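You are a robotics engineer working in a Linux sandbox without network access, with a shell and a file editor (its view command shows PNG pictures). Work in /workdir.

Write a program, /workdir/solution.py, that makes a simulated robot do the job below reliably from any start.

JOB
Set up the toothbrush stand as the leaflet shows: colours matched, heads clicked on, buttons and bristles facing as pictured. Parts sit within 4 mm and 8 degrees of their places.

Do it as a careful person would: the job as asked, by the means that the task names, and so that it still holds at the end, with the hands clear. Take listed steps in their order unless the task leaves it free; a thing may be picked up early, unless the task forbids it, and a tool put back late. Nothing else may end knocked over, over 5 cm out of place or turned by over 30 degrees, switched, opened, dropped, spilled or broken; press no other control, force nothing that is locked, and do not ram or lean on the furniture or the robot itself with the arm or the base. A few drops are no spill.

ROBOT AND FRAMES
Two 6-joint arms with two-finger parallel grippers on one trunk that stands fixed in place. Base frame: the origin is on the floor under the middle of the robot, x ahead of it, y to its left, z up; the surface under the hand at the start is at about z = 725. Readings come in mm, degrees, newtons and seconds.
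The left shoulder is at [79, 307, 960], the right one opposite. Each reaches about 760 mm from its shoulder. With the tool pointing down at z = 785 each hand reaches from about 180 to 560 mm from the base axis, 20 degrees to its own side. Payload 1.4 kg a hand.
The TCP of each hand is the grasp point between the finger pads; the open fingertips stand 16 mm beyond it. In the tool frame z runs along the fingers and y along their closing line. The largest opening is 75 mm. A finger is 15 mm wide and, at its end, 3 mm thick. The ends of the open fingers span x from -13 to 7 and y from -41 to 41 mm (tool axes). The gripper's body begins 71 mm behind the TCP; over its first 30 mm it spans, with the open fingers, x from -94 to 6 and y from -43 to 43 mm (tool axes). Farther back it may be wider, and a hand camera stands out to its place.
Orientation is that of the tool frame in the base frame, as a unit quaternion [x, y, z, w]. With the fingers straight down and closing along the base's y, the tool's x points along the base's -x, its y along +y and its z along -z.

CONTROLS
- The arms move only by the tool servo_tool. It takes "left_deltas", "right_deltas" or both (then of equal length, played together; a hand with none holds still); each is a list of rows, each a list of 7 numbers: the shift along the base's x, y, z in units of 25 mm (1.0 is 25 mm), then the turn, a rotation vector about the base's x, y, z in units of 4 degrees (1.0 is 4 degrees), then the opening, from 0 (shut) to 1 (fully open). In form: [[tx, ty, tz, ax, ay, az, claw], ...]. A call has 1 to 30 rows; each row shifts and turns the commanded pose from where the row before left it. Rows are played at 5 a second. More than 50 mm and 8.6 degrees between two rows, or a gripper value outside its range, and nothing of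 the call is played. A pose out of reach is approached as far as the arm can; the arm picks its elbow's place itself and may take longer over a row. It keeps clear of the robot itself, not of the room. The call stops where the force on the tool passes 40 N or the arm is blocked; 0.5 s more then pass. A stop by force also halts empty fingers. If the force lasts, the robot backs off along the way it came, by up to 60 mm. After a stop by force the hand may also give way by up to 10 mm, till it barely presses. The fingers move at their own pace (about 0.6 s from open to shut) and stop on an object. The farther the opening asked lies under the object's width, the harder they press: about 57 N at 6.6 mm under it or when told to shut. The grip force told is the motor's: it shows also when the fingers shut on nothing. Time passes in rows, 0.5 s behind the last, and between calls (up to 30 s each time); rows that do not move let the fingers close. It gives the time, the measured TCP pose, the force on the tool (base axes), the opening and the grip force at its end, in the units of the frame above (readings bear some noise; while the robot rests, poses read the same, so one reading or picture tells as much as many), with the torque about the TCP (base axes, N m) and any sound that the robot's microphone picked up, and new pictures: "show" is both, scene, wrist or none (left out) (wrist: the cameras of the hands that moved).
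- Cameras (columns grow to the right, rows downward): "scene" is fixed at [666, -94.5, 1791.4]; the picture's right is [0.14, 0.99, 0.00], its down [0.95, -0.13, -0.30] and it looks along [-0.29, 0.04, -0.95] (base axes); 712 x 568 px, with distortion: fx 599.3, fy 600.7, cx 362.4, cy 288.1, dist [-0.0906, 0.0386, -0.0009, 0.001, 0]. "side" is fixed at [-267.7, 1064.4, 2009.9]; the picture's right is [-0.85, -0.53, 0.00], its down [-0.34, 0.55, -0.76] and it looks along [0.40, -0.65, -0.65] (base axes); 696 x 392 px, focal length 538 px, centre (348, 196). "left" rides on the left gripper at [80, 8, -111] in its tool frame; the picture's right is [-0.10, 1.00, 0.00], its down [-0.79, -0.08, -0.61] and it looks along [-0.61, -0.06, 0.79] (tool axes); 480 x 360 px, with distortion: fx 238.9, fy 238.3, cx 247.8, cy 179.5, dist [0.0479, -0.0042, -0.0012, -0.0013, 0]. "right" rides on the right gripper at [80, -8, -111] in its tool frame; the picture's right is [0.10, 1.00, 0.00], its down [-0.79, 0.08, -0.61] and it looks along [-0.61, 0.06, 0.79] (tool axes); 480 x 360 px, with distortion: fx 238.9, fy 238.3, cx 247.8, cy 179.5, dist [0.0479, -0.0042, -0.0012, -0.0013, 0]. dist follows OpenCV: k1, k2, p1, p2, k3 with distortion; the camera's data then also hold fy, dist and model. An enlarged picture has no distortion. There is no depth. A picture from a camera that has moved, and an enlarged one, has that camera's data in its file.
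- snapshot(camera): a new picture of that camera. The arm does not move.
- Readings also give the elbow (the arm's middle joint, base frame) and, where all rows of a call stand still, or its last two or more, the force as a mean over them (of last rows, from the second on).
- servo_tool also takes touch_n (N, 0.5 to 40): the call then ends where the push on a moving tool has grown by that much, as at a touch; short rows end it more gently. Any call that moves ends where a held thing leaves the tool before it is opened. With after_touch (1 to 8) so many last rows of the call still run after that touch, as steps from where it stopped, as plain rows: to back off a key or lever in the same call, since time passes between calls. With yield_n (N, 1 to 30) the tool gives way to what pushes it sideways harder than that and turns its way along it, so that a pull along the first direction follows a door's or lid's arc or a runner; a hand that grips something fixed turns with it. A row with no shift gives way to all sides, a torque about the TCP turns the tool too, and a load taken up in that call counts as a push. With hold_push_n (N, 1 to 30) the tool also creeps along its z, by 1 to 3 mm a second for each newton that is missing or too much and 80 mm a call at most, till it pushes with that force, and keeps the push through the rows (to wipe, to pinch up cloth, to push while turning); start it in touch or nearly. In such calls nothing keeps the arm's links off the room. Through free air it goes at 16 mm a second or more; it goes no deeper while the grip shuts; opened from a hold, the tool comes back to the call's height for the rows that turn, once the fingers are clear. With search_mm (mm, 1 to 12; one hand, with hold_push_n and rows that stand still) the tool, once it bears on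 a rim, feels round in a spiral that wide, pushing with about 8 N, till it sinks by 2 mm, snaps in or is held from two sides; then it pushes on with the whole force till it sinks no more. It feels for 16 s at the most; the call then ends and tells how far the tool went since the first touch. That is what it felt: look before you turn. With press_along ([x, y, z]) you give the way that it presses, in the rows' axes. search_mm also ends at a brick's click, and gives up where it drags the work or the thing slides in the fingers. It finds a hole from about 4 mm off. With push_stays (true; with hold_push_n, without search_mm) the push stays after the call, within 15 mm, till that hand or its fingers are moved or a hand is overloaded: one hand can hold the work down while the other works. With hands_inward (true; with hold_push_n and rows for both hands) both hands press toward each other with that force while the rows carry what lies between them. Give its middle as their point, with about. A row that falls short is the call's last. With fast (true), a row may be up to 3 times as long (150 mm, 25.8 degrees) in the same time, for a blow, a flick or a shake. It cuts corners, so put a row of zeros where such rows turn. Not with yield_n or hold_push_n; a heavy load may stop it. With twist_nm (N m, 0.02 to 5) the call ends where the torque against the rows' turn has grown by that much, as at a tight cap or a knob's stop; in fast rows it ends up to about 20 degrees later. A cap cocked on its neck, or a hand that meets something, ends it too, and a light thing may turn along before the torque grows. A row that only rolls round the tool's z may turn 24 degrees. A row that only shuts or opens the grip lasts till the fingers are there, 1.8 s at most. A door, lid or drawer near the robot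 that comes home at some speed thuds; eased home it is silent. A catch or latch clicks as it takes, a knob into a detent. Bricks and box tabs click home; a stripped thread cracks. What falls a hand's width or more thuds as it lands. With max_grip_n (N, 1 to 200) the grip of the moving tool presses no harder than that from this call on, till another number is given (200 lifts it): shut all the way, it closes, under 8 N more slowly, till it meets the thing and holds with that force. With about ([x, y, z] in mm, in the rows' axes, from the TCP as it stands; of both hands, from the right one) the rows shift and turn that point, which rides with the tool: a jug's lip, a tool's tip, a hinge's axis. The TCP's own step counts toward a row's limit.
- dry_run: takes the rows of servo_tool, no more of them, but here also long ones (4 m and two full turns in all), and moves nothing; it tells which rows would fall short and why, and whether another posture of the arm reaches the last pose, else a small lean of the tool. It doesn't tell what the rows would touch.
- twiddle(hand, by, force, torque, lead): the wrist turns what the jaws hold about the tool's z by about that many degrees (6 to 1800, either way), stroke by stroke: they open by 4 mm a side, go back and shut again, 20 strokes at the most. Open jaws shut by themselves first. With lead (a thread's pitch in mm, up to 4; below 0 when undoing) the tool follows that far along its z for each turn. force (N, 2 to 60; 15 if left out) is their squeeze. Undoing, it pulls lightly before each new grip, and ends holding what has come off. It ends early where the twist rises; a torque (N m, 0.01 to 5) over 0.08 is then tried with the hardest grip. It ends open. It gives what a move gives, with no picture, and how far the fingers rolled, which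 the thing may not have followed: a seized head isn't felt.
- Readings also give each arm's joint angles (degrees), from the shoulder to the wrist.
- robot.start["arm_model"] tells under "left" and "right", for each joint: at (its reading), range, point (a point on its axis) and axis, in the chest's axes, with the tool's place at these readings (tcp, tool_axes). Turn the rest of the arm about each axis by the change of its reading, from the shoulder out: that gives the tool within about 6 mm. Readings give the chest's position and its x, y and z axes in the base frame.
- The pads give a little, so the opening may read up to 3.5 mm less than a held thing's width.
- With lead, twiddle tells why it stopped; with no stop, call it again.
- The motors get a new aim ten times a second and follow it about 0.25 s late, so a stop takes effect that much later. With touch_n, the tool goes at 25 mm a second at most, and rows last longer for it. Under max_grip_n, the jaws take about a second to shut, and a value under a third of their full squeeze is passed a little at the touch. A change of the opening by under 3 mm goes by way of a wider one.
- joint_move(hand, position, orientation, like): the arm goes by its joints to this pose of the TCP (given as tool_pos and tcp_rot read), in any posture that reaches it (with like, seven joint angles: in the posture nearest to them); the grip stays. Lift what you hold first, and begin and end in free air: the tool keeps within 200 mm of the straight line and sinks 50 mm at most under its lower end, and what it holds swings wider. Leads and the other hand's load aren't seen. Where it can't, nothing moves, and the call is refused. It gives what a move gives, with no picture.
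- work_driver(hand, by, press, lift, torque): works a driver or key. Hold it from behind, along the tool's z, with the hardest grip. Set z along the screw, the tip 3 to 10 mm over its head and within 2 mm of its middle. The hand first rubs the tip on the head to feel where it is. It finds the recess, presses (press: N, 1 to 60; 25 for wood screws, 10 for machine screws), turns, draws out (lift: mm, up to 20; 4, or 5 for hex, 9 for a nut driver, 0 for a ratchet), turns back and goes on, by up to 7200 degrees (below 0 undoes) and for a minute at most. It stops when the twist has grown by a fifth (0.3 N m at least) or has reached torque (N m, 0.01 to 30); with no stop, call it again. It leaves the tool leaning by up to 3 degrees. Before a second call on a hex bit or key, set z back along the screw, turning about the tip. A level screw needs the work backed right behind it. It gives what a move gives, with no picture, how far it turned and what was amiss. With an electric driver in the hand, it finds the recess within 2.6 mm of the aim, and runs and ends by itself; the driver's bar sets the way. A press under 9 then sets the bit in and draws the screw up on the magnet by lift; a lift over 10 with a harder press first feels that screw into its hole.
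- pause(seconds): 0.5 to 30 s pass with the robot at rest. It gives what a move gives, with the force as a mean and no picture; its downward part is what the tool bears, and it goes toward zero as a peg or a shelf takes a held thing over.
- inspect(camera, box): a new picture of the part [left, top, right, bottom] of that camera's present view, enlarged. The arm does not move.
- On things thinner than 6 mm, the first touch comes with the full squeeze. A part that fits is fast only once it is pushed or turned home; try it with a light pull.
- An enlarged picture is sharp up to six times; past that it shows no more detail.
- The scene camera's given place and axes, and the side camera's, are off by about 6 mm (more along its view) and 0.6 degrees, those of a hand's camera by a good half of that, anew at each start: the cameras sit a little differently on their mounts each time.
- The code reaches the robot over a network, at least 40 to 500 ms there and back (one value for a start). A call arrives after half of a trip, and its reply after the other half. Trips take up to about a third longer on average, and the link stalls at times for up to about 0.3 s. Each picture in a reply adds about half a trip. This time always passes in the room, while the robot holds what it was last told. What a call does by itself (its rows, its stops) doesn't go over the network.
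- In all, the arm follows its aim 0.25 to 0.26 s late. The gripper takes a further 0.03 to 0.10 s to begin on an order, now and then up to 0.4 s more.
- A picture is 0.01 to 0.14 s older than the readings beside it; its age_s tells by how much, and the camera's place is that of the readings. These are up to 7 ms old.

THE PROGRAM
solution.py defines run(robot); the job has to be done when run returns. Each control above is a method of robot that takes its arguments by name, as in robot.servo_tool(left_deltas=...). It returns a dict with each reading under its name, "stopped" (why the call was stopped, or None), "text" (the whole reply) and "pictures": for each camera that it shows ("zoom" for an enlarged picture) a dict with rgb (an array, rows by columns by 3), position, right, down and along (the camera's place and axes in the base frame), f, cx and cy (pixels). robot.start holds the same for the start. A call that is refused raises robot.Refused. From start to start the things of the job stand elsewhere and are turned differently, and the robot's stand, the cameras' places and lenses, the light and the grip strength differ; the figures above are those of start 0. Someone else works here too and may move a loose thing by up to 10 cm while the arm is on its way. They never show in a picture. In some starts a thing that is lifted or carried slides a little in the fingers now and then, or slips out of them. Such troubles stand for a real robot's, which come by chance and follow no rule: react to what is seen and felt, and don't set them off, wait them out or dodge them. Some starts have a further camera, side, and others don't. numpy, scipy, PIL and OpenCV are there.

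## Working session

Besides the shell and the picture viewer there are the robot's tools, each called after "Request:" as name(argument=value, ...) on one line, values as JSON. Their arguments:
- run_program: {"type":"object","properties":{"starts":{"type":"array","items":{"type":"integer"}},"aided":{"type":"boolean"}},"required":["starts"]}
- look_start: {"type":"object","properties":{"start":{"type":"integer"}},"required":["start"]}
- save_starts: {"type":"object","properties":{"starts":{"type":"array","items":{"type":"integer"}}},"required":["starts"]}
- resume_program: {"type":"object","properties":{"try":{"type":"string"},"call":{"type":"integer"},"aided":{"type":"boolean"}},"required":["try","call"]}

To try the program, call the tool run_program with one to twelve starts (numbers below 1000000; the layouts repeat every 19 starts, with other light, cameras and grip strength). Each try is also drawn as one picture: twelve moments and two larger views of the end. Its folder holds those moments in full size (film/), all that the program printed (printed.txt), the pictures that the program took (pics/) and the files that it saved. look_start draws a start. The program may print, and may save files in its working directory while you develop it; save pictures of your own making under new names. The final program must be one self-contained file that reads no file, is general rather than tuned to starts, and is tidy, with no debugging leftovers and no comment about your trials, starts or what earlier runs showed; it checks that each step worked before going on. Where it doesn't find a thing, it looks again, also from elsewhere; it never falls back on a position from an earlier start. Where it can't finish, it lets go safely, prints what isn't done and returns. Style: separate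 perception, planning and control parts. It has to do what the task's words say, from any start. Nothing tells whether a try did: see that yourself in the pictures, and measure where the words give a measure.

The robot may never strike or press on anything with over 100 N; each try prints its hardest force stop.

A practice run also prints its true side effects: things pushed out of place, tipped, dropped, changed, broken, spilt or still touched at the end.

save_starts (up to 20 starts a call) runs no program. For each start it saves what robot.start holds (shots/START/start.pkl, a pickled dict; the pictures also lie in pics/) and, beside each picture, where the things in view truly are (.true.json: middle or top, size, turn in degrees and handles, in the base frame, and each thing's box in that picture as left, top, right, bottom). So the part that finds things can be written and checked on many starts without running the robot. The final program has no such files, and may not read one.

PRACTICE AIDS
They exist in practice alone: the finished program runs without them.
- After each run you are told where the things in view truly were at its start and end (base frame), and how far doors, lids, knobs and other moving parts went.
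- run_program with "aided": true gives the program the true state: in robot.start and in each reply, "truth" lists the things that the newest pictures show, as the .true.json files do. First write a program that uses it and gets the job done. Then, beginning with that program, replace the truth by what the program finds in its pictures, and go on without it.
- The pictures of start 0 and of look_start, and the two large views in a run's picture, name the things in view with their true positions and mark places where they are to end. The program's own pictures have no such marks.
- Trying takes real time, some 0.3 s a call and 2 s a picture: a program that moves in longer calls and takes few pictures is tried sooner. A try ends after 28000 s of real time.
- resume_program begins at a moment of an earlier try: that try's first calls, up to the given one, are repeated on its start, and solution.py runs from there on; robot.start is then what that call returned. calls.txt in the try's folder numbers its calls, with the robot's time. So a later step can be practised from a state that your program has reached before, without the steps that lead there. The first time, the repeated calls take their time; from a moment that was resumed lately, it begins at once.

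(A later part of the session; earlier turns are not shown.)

```bash
cd /workdir; cat src/90_job.py; cat dev/harness.py dev/tracer.py dev/load.py dev/show.sh; ls runs
```

```text
# =====================================================================
# The job: the leaflet's steps in their order, each checked by sight.
# =====================================================================


class Job:
    def __init__(self, robot):
        self.worker = Worker(robot)
        self.scene, self.things = self.worker.scene, self.worker.scene.things
        self.steps = leaflet_steps(self.things)
        self.seats = {thing: seat for step in self.steps for thing, seat in step.items()}

    def seated(self, thing):
        seat = self.seats[thing]
        if thing.lost or thing.parent is not seat.base or (thing.kind == 'head' and thing not in self.worker.snapped):
            return False
        error = inverse(seat.pose) @ thing.pose
        return norm(error[:3, 3]) < 3.5 and lean_of(error) < 6 and (thing.round or abs(yaw_of(error)) < 6)

    def open_parts(self):
        return [thing for thing in self.seats if not self.seated(thing)]

    def find(self, thing):
        """Looks again, from ever other sides, until it is known where the thing is and where its front is."""
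        tried = [np.array([1.0, 0, 0])]
        for attempt in range(5):
            if thing.known and (thing.lost or not thing.faced):
                name = self.worker.look_at(thing, lambda ways: 2 * (ways @ np.transpose(tried)).max(1) + ways[:, 2] ** 2)
                if name:
                    tried.append(unit(self.scene.cameras[name].pose[:3, 3] - thing.pose[:3, 3]))
            if thing.lost:
                if attempt == 1 and thing.parent is not None:
                    self.scene.belief.hang(thing, None)
                self.worker.look_around()
            if not thing.lost and thing.faced:
                return
        raise Trouble(f'the {thing.name} is not to be found')

    def carry(self, thing, seat, keep_clear=np.zeros((0, 3))):
        """One move of a part: into its seat, or to a spot on the table."""
        if not isinstance(thing.parent, Hand):
            cost, name, grasp = Transfer(self.scene, thing, seat, keep_clear).taking()
            if not np.isfinite(cost):
                raise Trouble(f'the hands can\'t bring the {thing.name} to its place')
            self.worker.take(thing, name, grasp)
        cost, place = Transfer(self.scene, thing, seat, keep_clear).setting()
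        if not np.isfinite(cost):
            cost, place = Transfer(self.scene, thing, None, keep_clear).setting()
        if not np.isfinite(cost):
            raise Trouble(f'no place for the {thing.name}')
        self.worker.put(thing, place)

    def repeat(self, act, done, attempts):
        """Acts until done; trouble is noted and the next attempt begins from what is seen then."""
        for _ in range(attempts):
            if done():
                return True
            try:
                act()
            except Trouble as trouble:
                print(f'Trying again: {trouble}.')
                self.worker.recover()
        return done()

    def fit(self, thing):
        def act():
            if not isinstance(thing.parent, Hand):
                self.worker.driver.look('scene')
                for each in (*(other for other in self.scene.known() if other.lost), self.seats[thing].base, thing):
                    self.find(each)
            if not self.seated(thing):
                self.carry(thing, self.seats[thing])

        return self.repeat(act, lambda: self.seated(thing), 8)

    def arrange_stand(self):
        """Slides the stand to where the hands reach its seats, if that is worth it."""
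        self.arranged = False

        def act():
            for thing in self.things.values():
                if thing.kind != 'leaflet':
                    self.find(thing)
            slides = Slides(self.scene, self.seats, self.open_parts())
            path = slides.best()
            for start, goal, in_the_way in path:
                for thing in in_the_way:
                    self.carry(thing, None, slides.swept(path))
                cost, name, grasp = slides.grasp(start, goal)
                if not np.isfinite(cost):
                    raise Trouble('the stand can\'t be gripped')
                self.worker.slide(name, grasp, slides.places[goal])
            self.arranged = True

        self.repeat(act, lambda: self.arranged, 4)

    def run(self):
        self.worker.look_around()
        self.arrange_stand()
        for step in self.steps:
            for thing in step:
                self.fit(thing)
        for name in HANDS:
            self.worker.park(name)
        print('Not done:', [thing.name for thing in self.open_parts()])


def run(robot):
    Job(robot).run()
"Development wrapper: records calls, draws overlays, logs."
import sys; sys.path.insert(0,'/workdir/dev')
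from load import *
import time,traceback,builtins
class Rec:
    def __init__(s,robot):
        s.r=robot; s.start=robot.start; s.Refused=robot.Refused; s.f=open('calls.pkl','wb'); s.n=0; s.clock=0; s.last=robot.start
        s._keep('start',{},robot.start)
    def _keep(s,name,k,r):
        q=dict(r); q['pictures']={c:dict(p,rgb=cv2.imencode('.png',p['rgb'])[1]) for c,p in (r.get('pictures') or {}).items()}
        pickle.dump((name,k,q),s.f); s.f.flush()
    def __getattr__(s,name):
        def call(**k):
            r=getattr(s.r,name)(**k); s.n+=1; s._keep(name,k,r); s.last=r; s.clock=r.get('clock',s.clock)
            if name=='servo_tool':
                extra=[l for l in r['text'].split('\n') if l.split(':')[0] not in s.start and 'allow' not in l and 'mean force' not in l and not l.startswith(('truth','stops so far'))]
                if extra or r['stopped']: log('   !!',r['stopped'] or '',extra)
            return r
        return call
class Replay:
    class Refused(Exception): pass
    class End(BaseException): pass
    def __init__(s,folder):
        s.f=open(folder+'/calls.pkl','rb'); s.n=s.clock=0; s.start=s.last=s._next('start')
    def _next(s,name):
        try: n,k,r=pickle.load(s.f)
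        except EOFError: raise s.End('end')
        if n!=name: raise s.End(f'deviates at {s.n}: {name} for {n}')
        for p in r['pictures'].values(): p['rgb']=cv2.imdecode(p['rgb'],1)
        return r
    def __getattr__(s,name):
        def call(**k): s.n+=1; s.last=s._next(name); s.clock=s.last.get('clock',s.clock); return s.last
        return call
G=types.SimpleNamespace(robot=None,file=None,matches=[],draw=True,verbose=True)
def log(*a):
    r=G.robot; print(f"[{r.n} {r.clock:.0f}s]",*a,file=G.file,flush=True)
def patch():
    M=S.Match; follow=S.Scene._follow; see=S.Scene.see
    class Spy(M):
        def __init__(m,view,solids,pose,doubt,others):
            M.__init__(m,view,solids,pose,doubt,others); m.pose=pose@from_twist(m.twist); G.matches.append(m)
    S.Match=Spy
    def f(sc,view,thing):
        G.matches=[]; follow(sc,view,thing)
        ms=[m for m in G.matches if m.count]
        if ms:
            m=max(ms,key=lambda m:m.support); G.items.append((m,m.pose))
            G.notes.append(f"{(thing.label or '')[:2]}{thing.kind[:4]}:{m.count}/{m.support:.2f}/{m.surprise:.0f}"+('w' if m is not ms[0] else '')+('' if thing.seen==sc.count else ' MISS' if thing.missed==sc.count else ' -'))
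    S.Scene._follow=f
    def s(sc,name,picture,enlarged=False,**k):
        G.items=[];G.notes=[]; v=see(sc,name,picture,enlarged,**k)
        if v is not None:
            if G.verbose: log('      see',name,'z' if enlarged else '',' '.join(G.notes))
            if G.draw: Image.fromarray(overlay(v,G.items,1.5 if not enlarged else 1)).save(f'ov/{G.robot.n:04d}_{name}.jpg',quality=88)
        return v
    S.Scene.see=s
def begin(robot):
    G.robot=robot if isinstance(robot,Replay) else Rec(robot); G.file=open('log.txt','w'); os.makedirs('ov',exist_ok=True); patch(); return G.robot
def true_of(thing,reply=None):
    key={'stand':'toothbrush stand','holder':'handle holder','rack':'brush head rack','dispenser':'toothpaste dispenser','beaker':'rinsing beaker','handle':'toothbrush handle','ring':'marker ring','head':'brush head'}[thing.kind]
    T=(reply or G.robot.last).get('truth') or []
    T=T['things'] if isinstance(T,dict) else T
    c=[t for t in T if t['name']==key]
    if not c: return None
    t=min(c,key=lambda t:norm(np.array(t['centre'])-apply(thing.pose,thing.solids[0].centre[None])[0]))
    return {k:t[k] for k in ('centre','yaw','tilt','foot_top_z')}
"Development tracing of the worker."
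from harness import *
def wrap_method(cls,name,before=None,after=None):
    f=getattr(cls,name)
    def g(self,*a,**k):
        if before: before(self,*a,**k)
        t=time.process_time()
        try: r=f(self,*a,**k)
        except S.Trouble as e:
            if not getattr(e,'told',0): log('TROUBLE in',name,':',e); e.told=1
            raise
        if after: after(self,r,time.process_time()-t,*a,**k)
        return r
    setattr(cls,name,g)
def describe(g):
    y=g[:3,1]; hd=np.arctan2(y[1],y[0])/DEG-90; z=(turn('z',-hd)@g)[:3,2]; return f"hd{wrap(hd):.0f} t{np.arctan2(z[0],-z[2])/DEG:.0f} at{g[:3,3].round()}"
def rel(sc,a,pose,base):
    P=inverse(pose)@a.pose; C=np.sqrt(np.diag(sc.belief.doubt(a,base)))
    return f"rel {P[:3,3].round(1)} rot {(to_twist(P)[3:]/DEG).round(1)} sd {C[:3].round(1)}"
def install():
    W=S.Worker; S.print=lambda *a:(log(*a),builtins.print(*a))
    wrap_method(S.Transfer,'taking',after=lambda s,r,t:log(f'PLAN {s.thing.name} {r[0]:.1f} {r[1]}',describe(s.thing.pose@r[2]) if r[1] else '',f'{t:.0f}s'))
    wrap_method(S.Transfer,'setting',after=lambda s,r,t:log(f'  set {r[0]:.1f}',r[1] and (r[1].base and r[1].base.name,describe(r[1].pose@inverse(s.thing.local))),f'{t:.0f}s'))
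    wrap_method(S.Slides,'best',after=lambda s,r,t:log(f'SLIDES job {s.jobs[0]:.1f}',s.places[0].round(),[(s.places[b].round(),round(s.jobs[b],1),[x.name for x in g]) for a,b,g in r],f'{t:.0f}s'))
    wrap_method(S.Space,'way',after=lambda s,r,t,*a:log('   way',s.hand.name,None if r is None else len(r),f'{t:.1f}s') if r is None or t>4 else None)
    wrap_method(W,'look_around',after=lambda s,r,t:log('AROUND lost:',[x.name for x in s.scene.things.values() if x.lost]))
    wrap_method(W,'look_at',after=lambda s,r,t,th,w:log('LOOK AT',th.name,r,'lost' if th.lost else '','' if th.faced else 'unfaced'))
    wrap_method(W,'second_view',after=lambda s,r,t,*a:log('   second view',r,[describe(s.hands[n].pose) for n in r]))
    wrap_method(W,'grasp',after=lambda s,r,t,th,n,g:log('  gripped',th.name,'w',s.hands[n].opening,'in hand',(inverse(g)@inverse(th.local))[:3,3].round(1) if not th.round else ''))
    wrap_method(W,'take',after=lambda s,r,t,th,n,g:log('  lifted',describe(inverse(th.local)),'plan',describe(g),true_of(th)))
    def put_before(s,th,pl): G.put=(th,pl)
    def put_after(s,r,t,th,pl): log('  PUT',th.name,rel(s.scene,th,pl.pose,pl.base),'LOST' if th.lost else '',true_of(th)); G.put=None
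    G.put=None; wrap_method(W,'put',put_before,put_after)
    def moved_(d,r,t,name,poses,pace,**k):
        if pace>8 or not G.put or d.scene.hands[name].held is None: return
        th,pl=G.put; log('    move',rel(d.scene,th,pl.pose,pl.base),'push',-k.get('force',np.zeros(3))[2],'F',d.reply[name+'_force'],d.heard)
    wrap_method(S.Driver,'move',after=moved_)
    def aligned(s,r,t,name,goal,*a):
        o,q=gap_between(s.hands[name].pose,goal()); log('    aligned',o.round(1),q.round(1),rel(s.scene,G.put[0],G.put[1].pose,G.put[1].base) if G.put else '')
    wrap_method(W,'align',after=aligned)
    wrap_method(W,'slide',before=lambda s,n,g,goal:log('SLIDE',n,describe(g),goal.round()),after=lambda s,r,t,n,g,goal:log('  slid to',S.table_pose(s.scene.things['stand'].pose).round(),true_of(s.scene.things['stand'])))
    for n in ('approach','insert','way','recover'): wrap_method(W,n)
def run(robot):
    robot=begin(robot); install(); t=time.process_time()
    try: S.run(robot)
    except Exception: log(traceback.format_exc()); print(traceback.format_exc())
    log('END cpu',round(time.process_time()-t))
if __name__=='__main__':
    os.makedirs('/workdir/tmp/replay',exist_ok=True); os.chdir('/workdir/tmp/replay')
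    try: run(Replay('/workdir/runs/'+sys.argv[1]))
    except Replay.End as e: print(e)
import os; os.environ['OMP_NUM_THREADS']=os.environ['OPENBLAS_NUM_THREADS']='1'
import glob,sys,types,os
sys.path.insert(0,'/workdir/tmp')
def source(): return ''.join(open(f).read() for f in sorted(glob.glob('/workdir/src/*.py')))
S=types.ModuleType('S'); sys.modules['S']=S
for f in sorted(glob.glob('/workdir/src/*.py')): exec(compile(open(f).read(),f,'exec'),S.__dict__)
globals().update({k:v for k,v in S.__dict__.items() if not k.startswith('__')})
import pickle,json
from PIL import Image
from tile import tile
np.set_printoptions(precision=2,suppress=True,linewidth=200)
def overlay(view,items,k=2):
    "items: (match,pose)"
    im=cv2.resize(view.rgb.astype('u1'),None,fx=k,fy=k,interpolation=cv2.INTER_CUBIC)
    for m,pose in items:
        if not m.count: continue
        px=view.project(apply(pose,m.outline.points))
        for p,f in zip(px,m.found):
            cv2.circle(im,tuple(int(v) for v in ((p+.5)*k-.5)*16),12,(0,255,255) if f else (255,0,0),-1,cv2.LINE_AA,4)
    return im
SHOW=dict(wood=(200,160,110),green=(0,200,0),orange=(255,100,0),purple=(160,0,220),yellow=(255,255,0),teal=(0,160,160),blue=(0,0,255),white=(255,255,255),sky=(130,200,255),slate=(80,80,120),black=(20,20,20))
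def classes(v): return (sum(v.share[c][...,None]*np.float32(k) for c,k in SHOW.items())+(1-sum(v.share[c] for c in SHOW))[...,None]*np.float32((255,0,130))).astype('u1')
#!/bin/bash
# show.sh run from to : compact log between call numbers
awk -v a=$2 -v b=$3 '{n=substr($1,2)+0} n>=a && n<=b' /workdir/runs/$1/log.txt | grep -v "stops so far" | sed -e "s/{'centre': /{/; s/'foot_top_z': //; s/'yaw': /y/; s/'tilt': /t/; s/  */ /g; s/np.float64//g"
002_start10
003_start16
004_start0
005_start0
006_start14
006_start15
006_start7
008_start0
008_start1
008_start13
008_start14
008_start2
008_start3
008_start4
008_start5
008_start6
008_start7
008_start8
008_start9
009_start0
010_start0
011_start0
012_start0
012_start10
012_start17
012_start19
013_start21
013_start30
013_start36
013_start38
014_start0
```

View /workdir/start0/pics/000_scene.png

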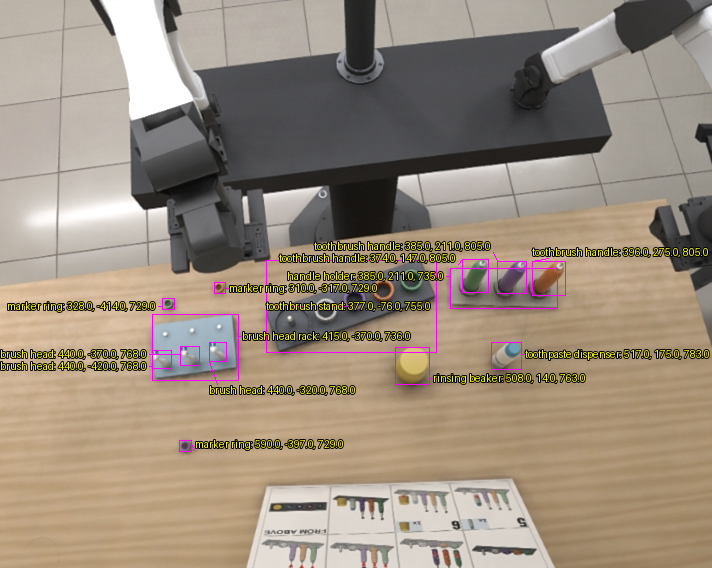

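```bash
cd /workdir; dev/show.sh 013_start38 0 2000 | grep -v " see " | cut -c1-190 | head -150; cat dev/layout.py; ls runs/013_start38 runs/013_start38/film
```

```text
[12 21s] AROUND lost: []
[12 21s] SLIDES job 8.6 [370. -68. -78.] [] 0s
[13 21s] PLAN green handle 0.0 left hd-50 t20 at[367. 159. 841.] 1s
[18 55s] aligned [ 1.1 0.2 -0.7] [-0.2 -0.1 0.1] 
[22 63s] aligned [0.1 0.2 1.1] [-0.3 -0.3 0. ] 
[23 65s] gripped green handle w 21.6 in hand [0.9 0.3 0.8]
[25 67s] lifted hd49 t20 at[ 0. -1. 108.] plan hd50 t20 at[ 0. 0. 109.] {[371.0, 148.0, 829.0], y-100.0, t1, [755.0, 903.0]}
[25 67s] set 0.0 ('stand', 'hd-29 t20 at[346. 50. 845.]') 0s
[30 81s] move rel [-0.7 0.6 29.4] rot [ 0.1 -0. 0.4] sd [0.8 0.9 0.7] push -0.0 F [-0.5, 0.3, -0.9] 
[31 81s] aligned [0.7 0.1 0.2] [-0. 0.1 -0.1] rel [-0. -0.5 29.8] rot [ 0.1 -0. 0.1] sd [0.3 0.3 0.5]
[32 84s] move rel [ 0.1 0.9 12.8] rot [0. 0. 0.2] sd [0.8 0.9 0.7] push -0.0 F [0.3, -0.2, -1.4] 
[33 86s] move rel [ 0.2 -0.1 0.8] rot [-0. -0.1 0.2] sd [0.9 1. 0.8] push -0.0 F [0.0, 0.5, -0.1] 
[34 88s] move rel [-0.3 -0.1 0.5] rot [-0.1 0.1 0. ] sd [0.9 1. 0.8] push 3.0 F [0.9, -0.6, 4.2] 
[39 93s] PUT green handle rel [-0.3 -1.6 -0.1] rot [-0.5 0.6 -0.9] sd [0.4 0.5 0.8] {[352.0, 38.0, 811.0], y-78.0, t0, [737.0, 885.0]}
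[40 93s] PLAN orange handle 0.2 left hd-50 t10 at[391. 288. 840.] 1s
[45 109s] aligned [-0.6 1.2 1.3] [ 0.3 -0.1 -0.2] 
[49 117s] aligned [0.7 0. 1.2] [ 0. -0.5 -0.2] 
[50 119s] gripped orange handle w 21.5 in hand [ 1.2 -1. 1.6]
[52 121s] lifted hd51 t10 at[ 0. -1. 107.] plan hd50 t10 at[ 0. 0. 109.] {[394.0, 274.0, 830.0], y-100.0, t0, [756.0, 904.0]}
[52 121s] set 0.0 ('stand', 'hd-28 t10 at[358. -4. 844.]') 0s
[52 121s] way left 59 8.5s
[58 151s] move rel [ 0.3 0.8 29.5] rot [ 0.2 -0. 0.2] sd [0.7 1. 0.7] push -0.0 F [0.1, 0.1, -0.7] 
[59 151s] aligned [-0.2 0.7 0.1] [-0.1 0.2 0.2] rel [ 0.6 0.4 29.9] rot [ 0.2 0.1 -0.2] sd [0.2 0.3 0.5]
[60 154s] move rel [-0.5 0.7 13.8] rot [ 0. -0. 0.] sd [0.7 1. 0.7] push -0.0 F [0.5, 0.5, -1.3] 
[61 156s] move rel [-0.2 0.6 1. ] rot [ 0. -0. 0.1] sd [0.8 1. 0.8] push -0.0 F [0.5, 0.2, 1.0] 
[62 157s] move rel [-0.4 0.2 0.6] rot [-0.1 0. -0.1] sd [0.8 1. 0.8] push 3.0 F [0.5, -0.1, 4.1] 
[67 162s] PUT orange handle rel [-0.2 -0.5 0.4] rot [ 0.1 -0.1 0.3] sd [0.4 0.4 0.9] {[364.0, -15.0, 811.0], y-77.0, t0, [737.0, 885.0]}
[68 162s] PLAN purple handle 0.1 left hd-51 t10 at[381. 224. 840.] 1s
[73 179s] aligned [0.4 0.2 0.4] [ 0.1 -0.3 0.2] 
[79 188s] aligned [0.3 0.9 1.3] [-0.2 -0.4 -0. ] 
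[80 191s] gripped purple handle w 21.8 in hand [ 0.3 -0.4 1.4]
[82 193s] lifted hd50 t10 at[ 1. -0. 107.] plan hd50 t10 at[ 0. 0. 109.] {[384.0, 211.0, 831.0], y-100.0, t0, [757.0, 905.0]}
[82 193s] set 0.0 ('stand', 'hd-28 t10 at[370. -57. 844.]') 0s
[88 212s] move rel [-0.3 -0.2 31.2] rot [-0.1 0.1 0.1] sd [0.7 1.1 0.7] push -0.0 F [2.3, -2.5, -0.4] 
[90 214s] move rel [-0.3 0.4 32.3] rot [-0. 0.1 0.1] sd [0.6 0.9 0.6] push -0.0 F [1.2, -1.6, -0.5] 
[91 214s] aligned [-0.4 -0.3 -1.7] [-0.1 -0. -0. ] rel [-0.4 0.4 31.7] rot [-0. 0.1 0. ] sd [0.2 0.3 0.5]
[92 218s] move rel [-0.6 1.1 14.7] rot [ 0.3 -0.3 -0. ] sd [0.7 1. 0.7] push -0.0 F [0.4, 0.3, -2.0] 
[93 220s] move rel [-0.5 0.6 1.1] rot [ 0.1 -0.3 -0. ] sd [0.8 1.1 0.8] push -0.0 F [0.0, 0.3, -1.7] 
[94 221s] move rel [-0.6 0.1 0.3] rot [ 0.1 -0.3 -0. ] sd [0.8 1.1 0.8] push 3.0 F [-0.4, -0.2, 2.6] 
[99 226s] PUT purple handle rel [-0.2 0.2 0.7] rot [ 0.1 -0.2 -0.3] sd [0.4 0.4 0.9] {[376.0, -68.0, 811.0], y-77.0, t0, [737.0, 885.0]}
[100 226s] PLAN green ring 1.3 right hd-21 t20 at[ 317. -406. 743.] 1s
[105 240s] aligned [-0.1 1. -0. ] [0. 0.3 0.1] 
[106 244s] TROUBLE in move : stopped in row 7 (right hand): the force on the tool passed its limit at 40 N (the readings are from after the stop); the commanded pose is now the measured one
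[108 247s] Trying again: stopped in row 7 (right hand): the force on the tool passed its limit at 40 N (the readings are from after the stop); the commanded pose is now the measured one.
[109 247s] PLAN green ring 1.3 right hd-21 t20 at[ 317. -405. 743.] 0s
[113 252s] aligned [ 0.8 -0.5 -0.1] [ 0. -0. -0.] 
[115 256s] aligned [ 0.5 0.9 -0. ] [-0. -0.2 -0. ] 
[116 258s] gripped green ring w 17.1 in hand 
[118 260s] lifted hd-21 t20 at[ 1. -0. 18.] plan hd-20 t20 at[-1. 1. 19.] {[330.0, -415.0, 755.0], y-178.0, t0, [751.0, 759.0]}
[118 260s] set 0.3 ('green handle', 'hd39 t19 at[347. 52. 878.]') 0s
[128 296s] second view ['left'] ['hd-52 t29 at[207. 140. 896.]']
[129 300s] move rel [ 0.2 -0.1 32.5] rot [ 0.2 0.1 -0.2] sd [1.1 1.1 0.9] push -0.0 F [0.3, 0.1, 0.5] 
[132 303s] move rel [ 0.3 0.6 31.3] rot [-0. 0.1 0. ] sd [0.4 1. 0.3] push -0.0 F [0.4, -0.7, -0.4] 
[134 303s] aligned [-0.3 0.2 2.4] [0.1 0. 0. ] rel [-0. -0.4 30.6] rot [-0.1 0.1 1.7] sd [0.3 0.3 0.2]
[135 307s] move rel [-0.1 0.8 17.1] rot [-0. -0.1 1.8] sd [0.6 1. 0.5] push -0.0 F [0.1, 0.3, -0.7] 
[136 309s] move rel [0.7 0.8 1.6] rot [-0.1 -0.2 1.8] sd [0.7 1.1 0.7] push -0.0 F [-0.3, 1.3, 0.2] 
[137 310s] move rel [ 0.1 0.6 -0.3] rot [-0.2 -0.1 1.8] sd [0.7 1.1 0.7] push 2.0 F [0.1, 0.3, 2.6] 
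[142 315s] PUT green ring rel [-1.3 0.3 0.8] rot [-0.3 -0. -1.1] sd [0.9 0.4 0.9] {[353.0, 38.0, 863.0], y-117.0, t0, [859.0, 867.0]}
[143 315s] PLAN orange ring 1.3 right hd-3 t20 at[ 299. -307. 743.] 1s
[148 330s] aligned [-0.2 -0. 0.3] [0. 0.1 0.1] 
[150 334s] aligned [0.6 1. 0.8] [-0. -0.3 0.1] 
[151 336s] gripped orange ring w 16.4 in hand 
[153 338s] lifted hd-1 t20 at[-2. -0. 17.] plan hd0 t20 at[-1. 0. 19.] {[311.0, -319.0, 755.0], y139.0, t0, [751.0, 759.0]}
[153 338s] set 0.3 ('orange handle', 'hd31 t20 at[357. -3. 877.]') 0s
[162 369s] second view ['left'] ['hd-39 t49 at[258. 120. 900.]']
[163 372s] move rel [-1.7 0.2 32.4] rot [-0.1 0.2 -0. ] sd [1.2 1.1 1. ] push -0.0 F [0.0, 0.5, 0.7] 
[166 375s] move rel [-1.1 0.2 32.9] rot [-0.3 0.3 -0. ] sd [0.4 0.9 0.3] push -0.0 F [-0.1, -0.3, -0.7] 
[169 378s] move rel [ 0. -0. 32.5] rot [0.2 0.2 0. ] sd [0.3 0.8 0.2] push -0.0 F [-0.2, 1.2, -0.4] 
[171 378s] aligned [ 0.4 -0.3 0.4] [-0. -0.3 -0.1] rel [-0.2 0.6 32.6] rot [0.2 0.2 0.2] sd [0.2 0.2 0.2]
[172 382s] move rel [ 0.7 -0.4 16.6] rot [ 0.3 -0.1 -0.1] sd [0.5 1. 0.5] push -0.0 F [0.7, 0.4, 0.4] 
[173 384s] move rel [ 0.1 -0.2 0.8] rot [ 0.3 -0.1 -0.1] sd [0.7 1. 0.6] push -0.0 F [0.5, 0.3, 0.5] 
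[174 386s] move rel [ 0.6 0. -0. ] rot [ 0.3 -0.2 0. ] sd [0.7 1.1 0.7] push 2.0 F [-0.9, 0.7, 4.1] 
[179 390s] PUT orange ring rel [-1.1 -0.7 0.8] rot [-0.3 0. -0.3] sd [1. 0.2 1. ] {[364.0, -15.0, 863.0], y173.0, t0, [859.0, 867.0]}
[180 390s] PLAN purple ring 1.3 right hd-10 t20 at[ 582. -391. 743.] 0s
[185 403s] aligned [-0.2 -0.9 1.3] [-0.2 -0.1 -0.1] 
[187 408s] TROUBLE in grasp : the purple ring is not where it was
[187 408s] Trying again: the purple ring is not where it was.
[188 408s] PLAN purple ring 1.6 right hd-10 t30 at[ 628. -424. 743.] 0s
[195 416s] aligned [-0.3 0.3 3. ] [-0.1 0.1 -0.1] 
[199 420s] aligned [-0. 1. -0.3] [-0.1 -0. -0.1] 
[200 422s] gripped purple ring w 16.7 in hand 
[202 425s] lifted hd-10 t30 at[-3. 1. 18.] plan hd-10 t30 at[-3. 1. 18.] {[637.0, -431.0, 753.0], y-114.0, t0, [749.0, 757.0]}
[202 425s] set 0.3 ('purple handle', 'hd32 t30 at[367. -58. 878.]') 0s
[212 459s] second view ['left'] ['hd-51 t52 at[300. 84. 915.]']
[213 462s] move rel [ 0.3 -1.9 33.2] rot [ 0.2 0. -0.3] sd [1.3 1. 0.8] push -0.0 F [-0.4, -0.4, 0.2] 
[216 466s] move rel [ 0. 0.7 32.7] rot [0.1 0.1 2.4] sd [0.5 0.9 0.4] push -0.0 F [-0.2, -0.2, 0.9] 
[219 469s] move rel [ 0.3 0.2 33. ] rot [-0.2 0. 2.6] sd [0.3 0.8 0.3] push -0.0 F [0.3, 0.8, -0.6] 
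[222 473s] move rel [ 0.5 -0.2 32.9] rot [-0.1 -0. 3. ] sd [0.3 0.7 0.2] push -0.0 F [-0.2, -0.7, 0.6] 
[225 476s] move rel [ 0.4 -0.2 33.1] rot [-0. -0. 3.3] sd [0.2 0.6 0.2] push -0.0 F [-0.6, -0.5, 0.4] 
[227 476s] aligned [-0.6 0.5 0.2] [-0. 0. 0.] rel [ 0.2 -0.7 32.8] rot [ 0. -0. 3.3] sd [0.2 0.2 0.1]
[228 481s] move rel [-0. 1.1 16.4] rot [ 0.1 -0.1 3.5] sd [0.5 0.9 0.5] push -0.0 F [0.7, -0.4, 0.9] 
[229 483s] move rel [0.3 1.7 0.4] rot [ 0. -0.3 3.4] sd [0.7 1. 0.6] push -0.0 F [0.2, -0.2, -0.6] 
[230 484s] move rel [ 0.2 0.2 -0.9] rot [-0. -0.2 3.4] sd [0.7 1. 0.7] push 2.0 F [0.6, -0.3, 3.4] 
[235 489s] PUT purple ring rel [ 0.1 -0.1 0. ] rot [-0.4 -0.4 -3.4] sd [1.2 0.2 0.8] {[376.0, -68.0, 863.0], y-74.0, t0, [859.0, 867.0]}
[236 489s] PLAN first head 0.8 right hd-1 t20 at[ 434. -311. 758.] 0s
[236 489s] way right 30 4.8s
[241 507s] aligned [ 1.6 -0.4 0.6] [-0.3 0.1 0. ] 
[245 514s] aligned [-0.8 0.7 0.3] [-0.2 0.3 -0. ] 
[246 516s] gripped first head w 12.3 in hand [-0.9 -0.4 0.6]
[248 518s] lifted hd90 t20 at[ 0. -0. 24.] plan hd90 t20 at[-0. -1. 24.] {[439.0, -320.0, 795.0], y-90.0, t0, [759.0, 831.0]}
[248 518s] set 0.4 ('green handle', 'hd12 t20 at[348. 51. 892.]') 0s
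[256 549s] second view ['left'] ['hd-38 t43 at[333. 321. 900.]']
[257 552s] move rel [ 0.9 0.8 25.6] rot [ 0.4 -0.1 -0.1] sd [1.6 2. 2. ] push -0.0 F [1.1, 0.5, -0.4] 
[260 556s] move rel [ 1.6 0.3 25.5] rot [ 0.1 -0.2 -0. ] sd [1.5 0.7 0.5] push -0.0 F [1.1, 0.7, -0.5] 
[263 560s] move rel [ 0.7 -0.3 25.1] rot [-0. -0.1 0.1] sd [1.5 0.6 0.5] push -0.0 F [-0.1, -0.3, -0.3] 
[266 564s] move rel [ 0.3 0.7 25.4] rot [ 0.1 0.1 -0. ] sd [1.5 0.7 0.5] push -0.0 F [0.1, 0.9, -0.7] 
[269 568s] move rel [-0.9 -0.7 25.6] rot [ 0.1 0.1 -0.1] sd [1.5 0.7 0.5] push -0.0 F [0.5, 0.1, 0.3] 
[271 568s] aligned [ 0.5 -0.1 -0.4] [-0.1 0.2 0.1] rel [-0.2 -0.5 25.4] rot [ 0.2 0.1 -0.1] sd [1.3 0.5 0.5]
[271 568s] TROUBLE in insert : the green handle is not where it was
[272 573s] move rel [-0.7 -1.3 29.4] rot [0. 0. 0.1] sd [1.5 0.7 0.5] push -0.0 F [-0.4, -0.1, -1.1] 
[272 573s] Trying again: the green handle is not where it was.
[273 574s] set 0.4 ('green handle', 'hd12 t20 at[353. 39. 894.]') 0s
[277 578s] second view ['left'] ['hd-38 t43 at[333. 321. 900.]']
[278 583s] move rel [ 0. -0.6 22.9] rot [-0.3 -0. -0.2] sd [0.9 0.9 0.8] push -0.0 F [1.6, 1.3, -1.2] 
[281 587s] move rel [-1.4 -0.5 27.9] rot [0.2 0.4 0.2] sd [0.8 0.7 0.4] push -0.0 F [-0.8, 0.3, 0.3] 
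[284 591s] move rel [-0.7 0. 27.7] rot [0.2 0.1 0.1] sd [0.7 0.5 0.2] push -0.0 F [-1.1, -0.7, -0.7] 
[287 594s] move rel [-0.3 0.3 26.6] rot [ 0.2 0.1 -0. ] sd [0.7 0.5 0.2] push -0.0 F [0.5, 0.1, -0.3] 
[290 598s] move rel [-0.1 0.3 25.5] rot [ 0.2 0.2 -0. ] sd [0.7 0.5 0.2] push -0.0 F [1.2, 1.4, -0.5] 
[292 598s] aligned [ 0.6 -0.1 -0.3] [-0.1 0.1 0. ] rel [-0.3 -0.6 25.3] rot [ 0.1 0.1 -0. ] sd [0.2 0.2 0.2]
[293 604s] move rel [-2.3 4.3 11.5] rot [0.9 0.4 0. ] sd [0.9 0.7 0.5] push -0.0 F [0.3, 0.7, 2.8] 
[294 605s] move rel [-2. 3.7 6.8] rot [0.9 0.5 0. ] sd [0.9 0.8 0.5] push -0.0 F [-0.1, 0.6, 4.2] 
[295 608s] move rel [ 0.6 0.2 -1.5] rot [ 0.1 -0.2 0.1] sd [1. 0.8 0.7] push 13.0 F [-1.0, -0.6, 15.3] heard: snap
[300 614s] PUT first head rel [ 0.1 0.2 -0.6] rot [-0.1 0.2 -2.8] sd [0.2 0.9 0.9] {[350.0, 38.0, 903.0], y-82.0, t0, [867.0, 938.0]}
[301 614s] PLAN second head 0.7 right hd-7 t19 at[ 434. -361. 758.] 0s
[301 614s] way right 43 5.7s
[307 637s] aligned [ 2.4 -0.5 1.8] [-0.3 -0. 0.5] 
[309 641s] aligned [ 1. 0.2 -1. ] [0. 0.1 0.1] 
[310 644s] gripped second head w 12.2 in hand [-0.9 -0.6 -0.9]
[312 646s] lifted hd90 t20 at[ 0. -1. 25.] plan hd90 t20 at[-0. -1. 24.] {[442.0, -371.0, 795.0], y-90.0, t0, [759.0, 831.0]}
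[312 646s] set 0.3 ('orange handle', 'hd12 t20 at[356. 4. 892.]') 0s
[318 666s] second view ['left'] ['hd-53 t49 at[259. 167. 874.]']
[319 670s] move rel [ 1.1 -1. 25. ] rot [-0.2 0. -0.2] sd [1.4 2. 2. ] push -0.0 F [0.0, -0.2, 0.2] 
[322 674s] move rel [ 0. -1.4 23.6] rot [-0.4 -0. -0.1] sd [1.2 0.7 0.4] push -0.0 F [0.7, -0.5, 0.4] 
[325 678s] move rel [-1. -0.2 23. ] rot [-0. 0.2 -0.2] sd [1.2 0.6 0.4] push -0.0 F [0.6, 0.7, 0.1] 
[328 681s] move rel [-0.7 0.4 24.9] rot [-0.1 -0.1 0.2] sd [1.2 0.6 0.4] push -0.0 F [-0.6, -0.9, -0.4] 
[330 681s] aligned [-0.1 -0.1 0.3] [ 0.1 0. -0.2] rel [-0. 0.1 24.7] rot [-0. -0.1 0.2] sd [0.9 0.4 0.3]
[331 686s] move rel [-1.8 2.7 13. ] rot [0.8 0.4 0.2] sd [1.3 0.7 0.5] push -0.0 F [0.6, 0.2, 1.9] 
[332 688s] move rel [-0.1 0.2 7.6] rot [ 0.1 -0.3 0.1] sd [1.3 0.8 0.6] push 2.5 F [-0.8, -0.5, 1.8] 
[333 689s] move rel [-1.1 2.6 6.9] rot [0.9 0.3 0.1] sd [1.3 0.8 0.6] push -0.0 F [-0.2, 0.3, 2.8] 
[334 693s] move rel [-0.1 -0.4 -0.7] rot [ 0. -0.2 0.1] sd [1.4 0.9 0.7] push 13.0 F [-0.2, -0.6, 12.5] heard: snap
[339 698s] PUT second head rel [ 0.2 -0.5 0.1] rot [ 0.1 -0.3 4.4] sd [0.2 0.9 1. ] {[361.0, -16.0, 903.0], y-71.0, t0, [867.0, 938.0]}
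[340 698s] PLAN third head 0.6 right hd5 t10 at[ 434. -411. 757.] 0s
[347 725s] aligned [-0.6 0.9 -0.1] [-0.2 0.2 -0.1] 
[351 731s] aligned [-0.2 0.2 -0.1] [-0.2 -0.1 0.1] 
[352 733s] gripped third head w 12.4 in hand [-1. -0.2 -0.2]
[354 735s] lifted hd90 t10 at[ 0. 1. 25.] plan hd90 t10 at[-0. -0. 24.] {[440.0, -420.0, 794.0], y-90.0, t0, [759.0, 830.0]}
[354 735s] set 0.2 ('purple handle', 'hd18 t10 at[368. -49. 893.]') 0s
[361 750s] second view ['left'] ['hd-53 t49 at[257. 167. 872.]']
[362 756s] move rel [-0.8 -0.2 26.2] rot [ 0.2 -0.2 -0.1] sd [0.9 0.9 1.1] push -0.0 F [0.5, -0.5, -0.2] 
[365 760s] move rel [ 1.1 -0.5 24.4] rot [-0.2 -0. 0.1] sd [1. 1.4 1.5] push -0.0 F [0.2, -1.7, 0.3] 
from load import *
from calib import truth_things,nodes_from_truth
LEAF={0:(680,-50,-96),1:(665,-10,-87),2:(655,-45,-90),3:(680,50,-87),4:(740,-70,-96),5:(750,-15,-96),6:(588,15,-84),7:(770,-65,-93),8:(778,5,-90),9:(823,28,-90),10:(638,-180,-86),13:(722,155,-90),14:(825,-60,-93),18:(665,-23,-90)}
def scene_from_truth(s):
    st=pickle.load(open(f'/workdir/shots/{s}/start.pkl','rb')); sc=Scene(st); rings=iter(COLOURS); heads=iter(('first','second','third')); seen=[]
    for n in nodes_from_truth(truth_things(s)):
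        if any(n.name==m.name and norm(n.pose[:3,3]-m.pose[:3,3])<4 for m in seen): continue
        seen.append(n); k=n.name.split()[0]
        name=f'{n.name.split()[1]} handle' if k=='handle' else f'{next(rings)} ring' if k=='ring' else f'{next(heads)} head' if k=='head' else k
        t=sc.things[name]; t.local=n.pose; t.known=t.faced=True; t.seen=1
    far=max(apply(t.pose,t.solids[0].points)[:,0].max() for t in sc.known() if abs(t.pose[1,3])<250)
    x,y,a=LEAF.get(s%19,(far+30,0,-90)); t=sc.things['leaflet']; t.local=shift(x,y,TABLE_Z)@turn('z',a); t.known=True
    for h,k in (('left',1),('right',-1)): sc.hands[h].take_reading(tool_pose((230,k*500,1030),k*45,20),sc.belief)
    near=min(apply(t.pose,t.solids[0].points)[:,0].min() for t in sc.known())-40
    near={0:230,1:175,2:207,3:207,4:290,5:290,6:190,7:300,8:300,9:357,13:243,14:340}.get(s%19,near)
    sc.edges=np.array([[-1,0,near],[1,0,-near-700],[0,1,-620],[0,-1,-620.]])
    for t in sc.known('head'): sc.belief.hang(t,sc.things['rack'])
    return sc
runs/013_start38:
calls.pkl
calls.txt
film
film.png
log.txt
ov
pics
printed.txt
solution.py

runs/013_start38/film:
00_0s.png
01_63s.png
02_119s.png
03_174s.png
04_261s.png
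05_393s.png
06_578s.png
07_702s.png
08_858s.png
09_1006s.png
10_1215s.png
11_1437s.png
```

```bash
cd /workdir; for r in 013_start21 013_start30 013_start36; do echo == $r; dev/show.sh $r 0 700 | grep -v " see " | grep -E "PLAN|SLIDE|slid|TROUBLE|!!|PUT|LOOK|AROUND" | cut -c1-170 | head -48; done
```

```text
== 013_start21
[12 22s] AROUND lost: []
[12 22s] SLIDES job 23.1 [ 458. 114. -171.] [(array([ 312., -7., -111.]), (9.0), [])] 5s
[12 22s] SLIDE right hd-170 t20 at[48. 0. 40.] [ 312. -7. -111.]
[30 86s] slid to [ 320. -6. -116.] {[321.0, -2.0, 755.0], y-116.0, t0, [725.0, 785.0]}
[31 86s] PLAN green handle 0.0 left hd-23 t20 at[321. 252. 841.] 1s
[68 163s] PUT green handle rel [-0.9 -0.9 -1. ] rot [-0.6 0.1 0.5] sd [0.2 0.5 0.7] {[372.0, 105.0, 811.0], y-115.0, t0, [737.0, 885.0]}
[69 163s] PLAN orange handle 0.1 left hd-13 t20 at[370. 371. 840.] 1s
[96 236s] PUT orange handle rel [-0.2 -1.4 -1.1] rot [-0.6 0.1 -0.7] sd [0.2 0.5 0.7] {[348.0, 55.0, 811.0], y-117.0, t0, [737.0, 885.0]}
[97 236s] PLAN purple handle 0.1 left hd-13 t20 at[345. 311. 841.] 1s
[127 310s] PUT purple handle rel [ 0.2 -1.3 -1. ] rot [-0.6 -0.2 -0.4] sd [0.2 0.6 0.7] {[324.0, 5.0, 811.0], y-116.0, t0, [737.0, 885.0]}
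[128 310s] PLAN green ring 1.3 right hd39 t20 at[379. -47. 743.] 1s
[189 431s] PUT green ring rel [-1.1 -0.2 0.3] rot [-0.4 -0. -2. ] sd [0.8 0.7 1. ] {[372.0, 105.0, 863.0], y121.0, t0, [859.0, 867.0]}
[190 431s] PLAN orange ring 1.3 right hd-9 t20 at[ 491. -385. 743.] 0s
[212 490s] !! ["left hand out of reach, approached as far as the arm can: row 4 (row 4: the arm would meet the robot's body; short by 6.0 mm and 1.0 degrees)"]
[242 534s] PUT orange ring rel [-2.7 0. 2.6] rot [ 0.1 0. -0.8] sd [1. 0.2 0.9] {[348.0, 55.0, 863.0], y52.0, t0, [859.0, 867.0]}
[243 534s] PLAN orange ring 0.5 right hd63 t20 at[345. 48. 881.] 1s
[263 582s] !! ["left hand out of reach, approached as far as the arm can: row 1 (row 1: the arm would meet the robot's body; short by 10.0 mm and 2.0 degrees)"]
[278 604s] PUT orange ring rel [-0.7 -0.3 0.6] rot [ 0.2 -0.1 0.3] sd [1. 0.3 1. ] {[348.0, 55.0, 863.0], y54.0, t0, [859.0, 867.0]}
[279 604s] PLAN purple ring 1.3 right hd9 t20 at[ 540. -269. 743.] 1s
[314 667s] PUT purple ring rel [ 0.2 0.8 -0.8] rot [-0.6 -0.5 -0.5] sd [1.2 0.3 1.2] {[323.0, 5.0, 863.0], y-120.0, t0, [859.0, 867.0]}
[315 667s] PLAN first head 1.7 right hd36 t30 at[ 426. -194. 758.] 1s
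[340 746s] !! ['heard: snap']
[345 752s] PUT first head rel [ 0.3 0.4 -0.3] rot [ 0.4 0.6 -5.7] sd [0.4 0.9 0.9] {[370.0, 106.0, 903.0], y-117.0, t1, [867.0, 939.0]}
[346 752s] PLAN second head 1.2 right hd29 t20 at[ 451. -238. 758.] 1s
[375 826s] !! ['heard: snap']
[380 832s] PUT second head rel [-0. -0.3 0. ] rot [ 0.3 0.2 -3.4] sd [0.2 0.7 0.7] {[345.0, 56.0, 903.0], y-116.0, t1, [867.0, 938.0]}
[381 832s] PLAN third head 0.9 right hd28 t20 at[ 474. -283. 758.] 0s
[411 899s] TROUBLE in insert : the purple handle is not where it was
[445 959s] TROUBLE in insert : the purple handle is not where it was
[593 1234s] TROUBLE in insert : the third head does not go into its seat
== 013_start30
[12 16s] AROUND lost: []
[12 16s] SLIDES job 44.9 [534. 83. 7.] [(array([481., 58., 10.]), (14.4), [])] 6s
[12 16s] SLIDE left hd-40 t10 at[-8. 0. 40.] [481. 58. 10.]
[30 73s] slid to [495. 64. 12.] {[490.0, 61.0, 755.0], y12.0, t0, [725.0, 785.0]}
[31 73s] PLAN green handle 0.4 left hd-69 t10 at[391. 230. 840.] 1s
[57 117s] PUT green handle rel [0.2 1.1 2.2] rot [-0.3 -0.4 0.3] sd [0.7 0.3 0.9] {[375.0, 38.0, 811.0], y14.0, t0, [737.0, 885.0]}
[58 117s] PLAN orange handle 0.5 left hd-61 t10 at[366. 356. 840.] 1s
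[87 178s] PUT orange handle rel [-0.9 0.6 1.8] rot [-0.3 0.2 -0.6] sd [0.6 0.3 0.9] {[428.0, 49.0, 811.0], y11.0, t0, [737.0, 885.0]}
[88 178s] PLAN purple handle 0.4 left hd-70 t10 at[378. 294. 840.] 1s
[115 226s] PUT purple handle rel [-1.1 0.1 2.3] rot [-0.5 0. -6. ] sd [0.8 0.3 0.9] {[482.0, 60.0, 811.0], y4.0, t0, [737.0, 885.0]}
[116 226s] PLAN green ring 1.3 right hd11 t20 at[ 392. -230. 743.] 1s
[123 242s] TROUBLE in grasp : the green ring is not where it was
[127 248s] LOOK AT green ring right 
[127 248s] PLAN green ring 1.2 right hd20 t20 at[ 432. -197. 744.] 1s
[167 314s] PUT green ring rel [ 0.1 0.3 -0.2] rot [-0.3 -0.1 -0. ] sd [0.9 0.5 1. ] {[375.0, 38.0, 863.0], y51.0, t0, [859.0, 867.0]}
[168 314s] PLAN orange ring 1.9 right hd-11 t40 at[ 663. -396. 742.] 0s
[203 376s] PUT orange ring rel [ 0. -0.2 -0.3] rot [-0.1 0.3 -2.9] sd [1.4 0.2 0.6] {[429.0, 49.0, 863.0], y57.0, t0, [859.0, 867.0]}
[204 376s] PLAN purple ring 1.4 right hd1 t30 at[ 577. -345. 743.] 0s
[250 435s] PUT purple ring rel [-3. -0. 1.8] rot [ 0.3 -0.2 -0.2] sd [1. 0.2 0.8] {[482.0, 60.0, 863.0], y84.0, t0, [859.0, 867.0]}
[251 435s] PLAN purple ring 0.7 left hd3 t20 at[483. 59. 880.] 1s
[283 495s] PUT purple ring rel [ 0.2 0.2 -0.8] rot [0.4 0.4 1.2] sd [1. 0.6 1.1] {[482.0, 60.0, 863.0], y54.0, t0, [859.0, 867.0]}
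[284 495s] PLAN first head 0.9 right hd7 t20 at[ 548. -152. 758.] 0s
[289 510s] TROUBLE in align : the work has shifted
[292 514s] PLAN first head 0.8 right hd-0 t20 at[ 548. -152. 758.] 0s
[311 561s] !! ["left hand out of reach, approached as far as the arm can: row 18 (row 18: the arm would meet the robot's body; short by 5.0 mm and 1.0 degrees)"]
[318 572s] !! ['heard: snap']
[323 578s] PUT first head rel [-0. -0.8 0.1] rot [ 0.6 -0.2 0.1] sd [0.2 0.7 0.8] {[375.0, 35.0, 903.0], y15.0, t0, [867.0, 938.0]}
[324 578s] PLAN second head 1.1 right hd11 t30 at[ 554. -202. 757.] 0s
[336 609s] !! stopped in row 19 (right hand): the held thing left the tool; the commanded pose is now the measured one ['stopped in row 19 (right hand): the held thing le
[336 609s] TROUBLE in approach : stopped in row 19 (right hand): the held thing left the tool; the commanded pose is now the measured one
[354 644s] AROUND lost: ['second head']
[366 661s] AROUND lost: ['second head']
[378 678s] AROUND lost: ['second head']
[390 694s] AROUND lost: ['second head']
[402 710s] AROUND lost: ['second head']
[415 728s] AROUND lost: ['second head']
[427 744s] AROUND lost: ['second head']
[439 760s] AROUND lost: ['second head']
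[451 776s] AROUND lost: ['second head']
[463 792s] AROUND lost: ['second head']
[476 809s] AROUND lost: ['second head']
[488 825s] AROUND lost: ['second head']
[500 840s] AROUND lost: ['second head']
[512 856s] AROUND lost: ['second head']
[524 872s] AROUND lost: ['second head']
[537 890s] AROUND lost: ['second head']
[549 906s] AROUND lost: ['second head']
[561 923s] AROUND lost: ['second head']
== 013_start36
[12 18s] AROUND lost: []
[12 18s] SLIDES job 7.9 [ 419. -141. -98.] [] 0s
[13 18s] PLAN green handle 0.0 left hd-36 t20 at[365. 133. 839.] 1s
[37 82s] PUT green handle rel [ 0. -0.1 -0.8] rot [-0.7 0.4 -0.4] sd [0.3 0.5 0.7] {[434.0, -25.0, 811.0], y-98.0, t0, [737.0, 885.0]}
[38 82s] PLAN orange handle 0.1 left hd-15 t20 at[399. 258. 839.] 1s
[65 136s] PUT orange handle rel [-1. -0.9 -0.7] rot [-0.7 -0. -0.2] sd [0.2 0.5 0.7] {[426.0, -78.0, 811.0], y-98.0, t0, [737.0, 885.0]}
[66 136s] PLAN purple handle 0.2 left hd-26 t30 at[382. 195. 839.] 1s
[94 197s] PUT purple handle rel [ 0.6 -0.9 0.1] rot [-0.5 0.1 0.6] sd [0.3 0.8 0.5] {[418.0, -134.0, 811.0], y-97.0, t0, [737.0, 885.0]}
[95 197s] PLAN green ring 1.3 right hd-2 t20 at[ 547. -268. 743.] 0s
[127 262s] PUT green ring rel [-0.7 -0.4 0.6] rot [0.4 0.3 0.1] sd [1.1 0.2 1.1] {[434.0, -25.0, 863.0], y-130.0, t0, [859.0, 867.0]}
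[128 262s] PLAN orange ring 1.3 right hd-12 t20 at[ 581. -402. 744.] 0s
[154 302s] PUT orange ring rel [-0.7 -0.1 0.7] rot [0. 0.2 0. ] sd [1. 0.2 0.9] {[426.0, -78.0, 863.0], y-166.0, t0, [859.0, 867.0]}
[155 302s] PLAN purple ring 1.3 right hd-20 t20 at[ 460. -453. 744.] 0s
[191 354s] PUT purple ring rel [-0.7 -0.3 0.4] rot [-0.2 -0. -1.7] sd [1. 0.3 1. ] {[419.0, -135.0, 863.0], y-156.0, t0, [859.0, 867.0]}
[192 354s] PLAN first head 0.8 right hd-10 t20 at[ 388. -391. 758.] 0s
[249 457s] TROUBLE in insert : the green handle is not where it was
[266 500s] !! ['heard: snap']
[271 505s] PUT first head rel [ 0.4 -0.4 0. ] rot [-0.8 0.2 -1.3] sd [0.2 0.8 0.9] {[430.0, -25.0, 903.0], y-96.0, t0, [867.0, 938.0]}
[272 505s] PLAN second head 0.7 right hd-5 t20 at[ 384. -441. 758.] 0s
[299 572s] !! ['heard: snap']
[304 577s] PUT second head rel [-0.1 -0.6 0.1] rot [-2.7 0.1 1.1] sd [0.2 0.9 0.9] {[423.0, -78.0, 903.0], y-97.0, t0, [867.0, 938.0]}
[305 577s] PLAN third head 0.6 right hd-4 t20 at[ 381. -491. 758.] 0s
[327 630s] !! ['heard: snap']
[332 636s] PUT third head rel [-0.1 -0.4 -0.1] rot [-2.7 0.1 1.4] sd [0.2 0.8 0.8] {[415.0, -134.0, 903.0], y-96.0, t0, [867.0, 938.0]}
[333 636s] PLAN dispenser 0.9 right hd66 t40 at[529. 10. 803.] 3s
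[367 724s] PUT dispenser rel [-0.9 -0.3 1.7] rot [-0.9 -0.1 -1.6] sd [0.2 0.4 0.3] {[410.0, -188.0, 795.0], y-110.0, t0, [737.0, 853.0]}
[368 724s] PLAN beaker 0.2 right hd8 t10 at[ 278. -262. 799.] 3s
[400 782s] PUT beaker rel [ 0.4 -1.7 3.8] rot [ 0.8 -2.4 1.2] sd [0.3 0.2 0.6] {[402.0, -251.0, 775.0], y24.0, t0, [737.0, 813.0]}
```

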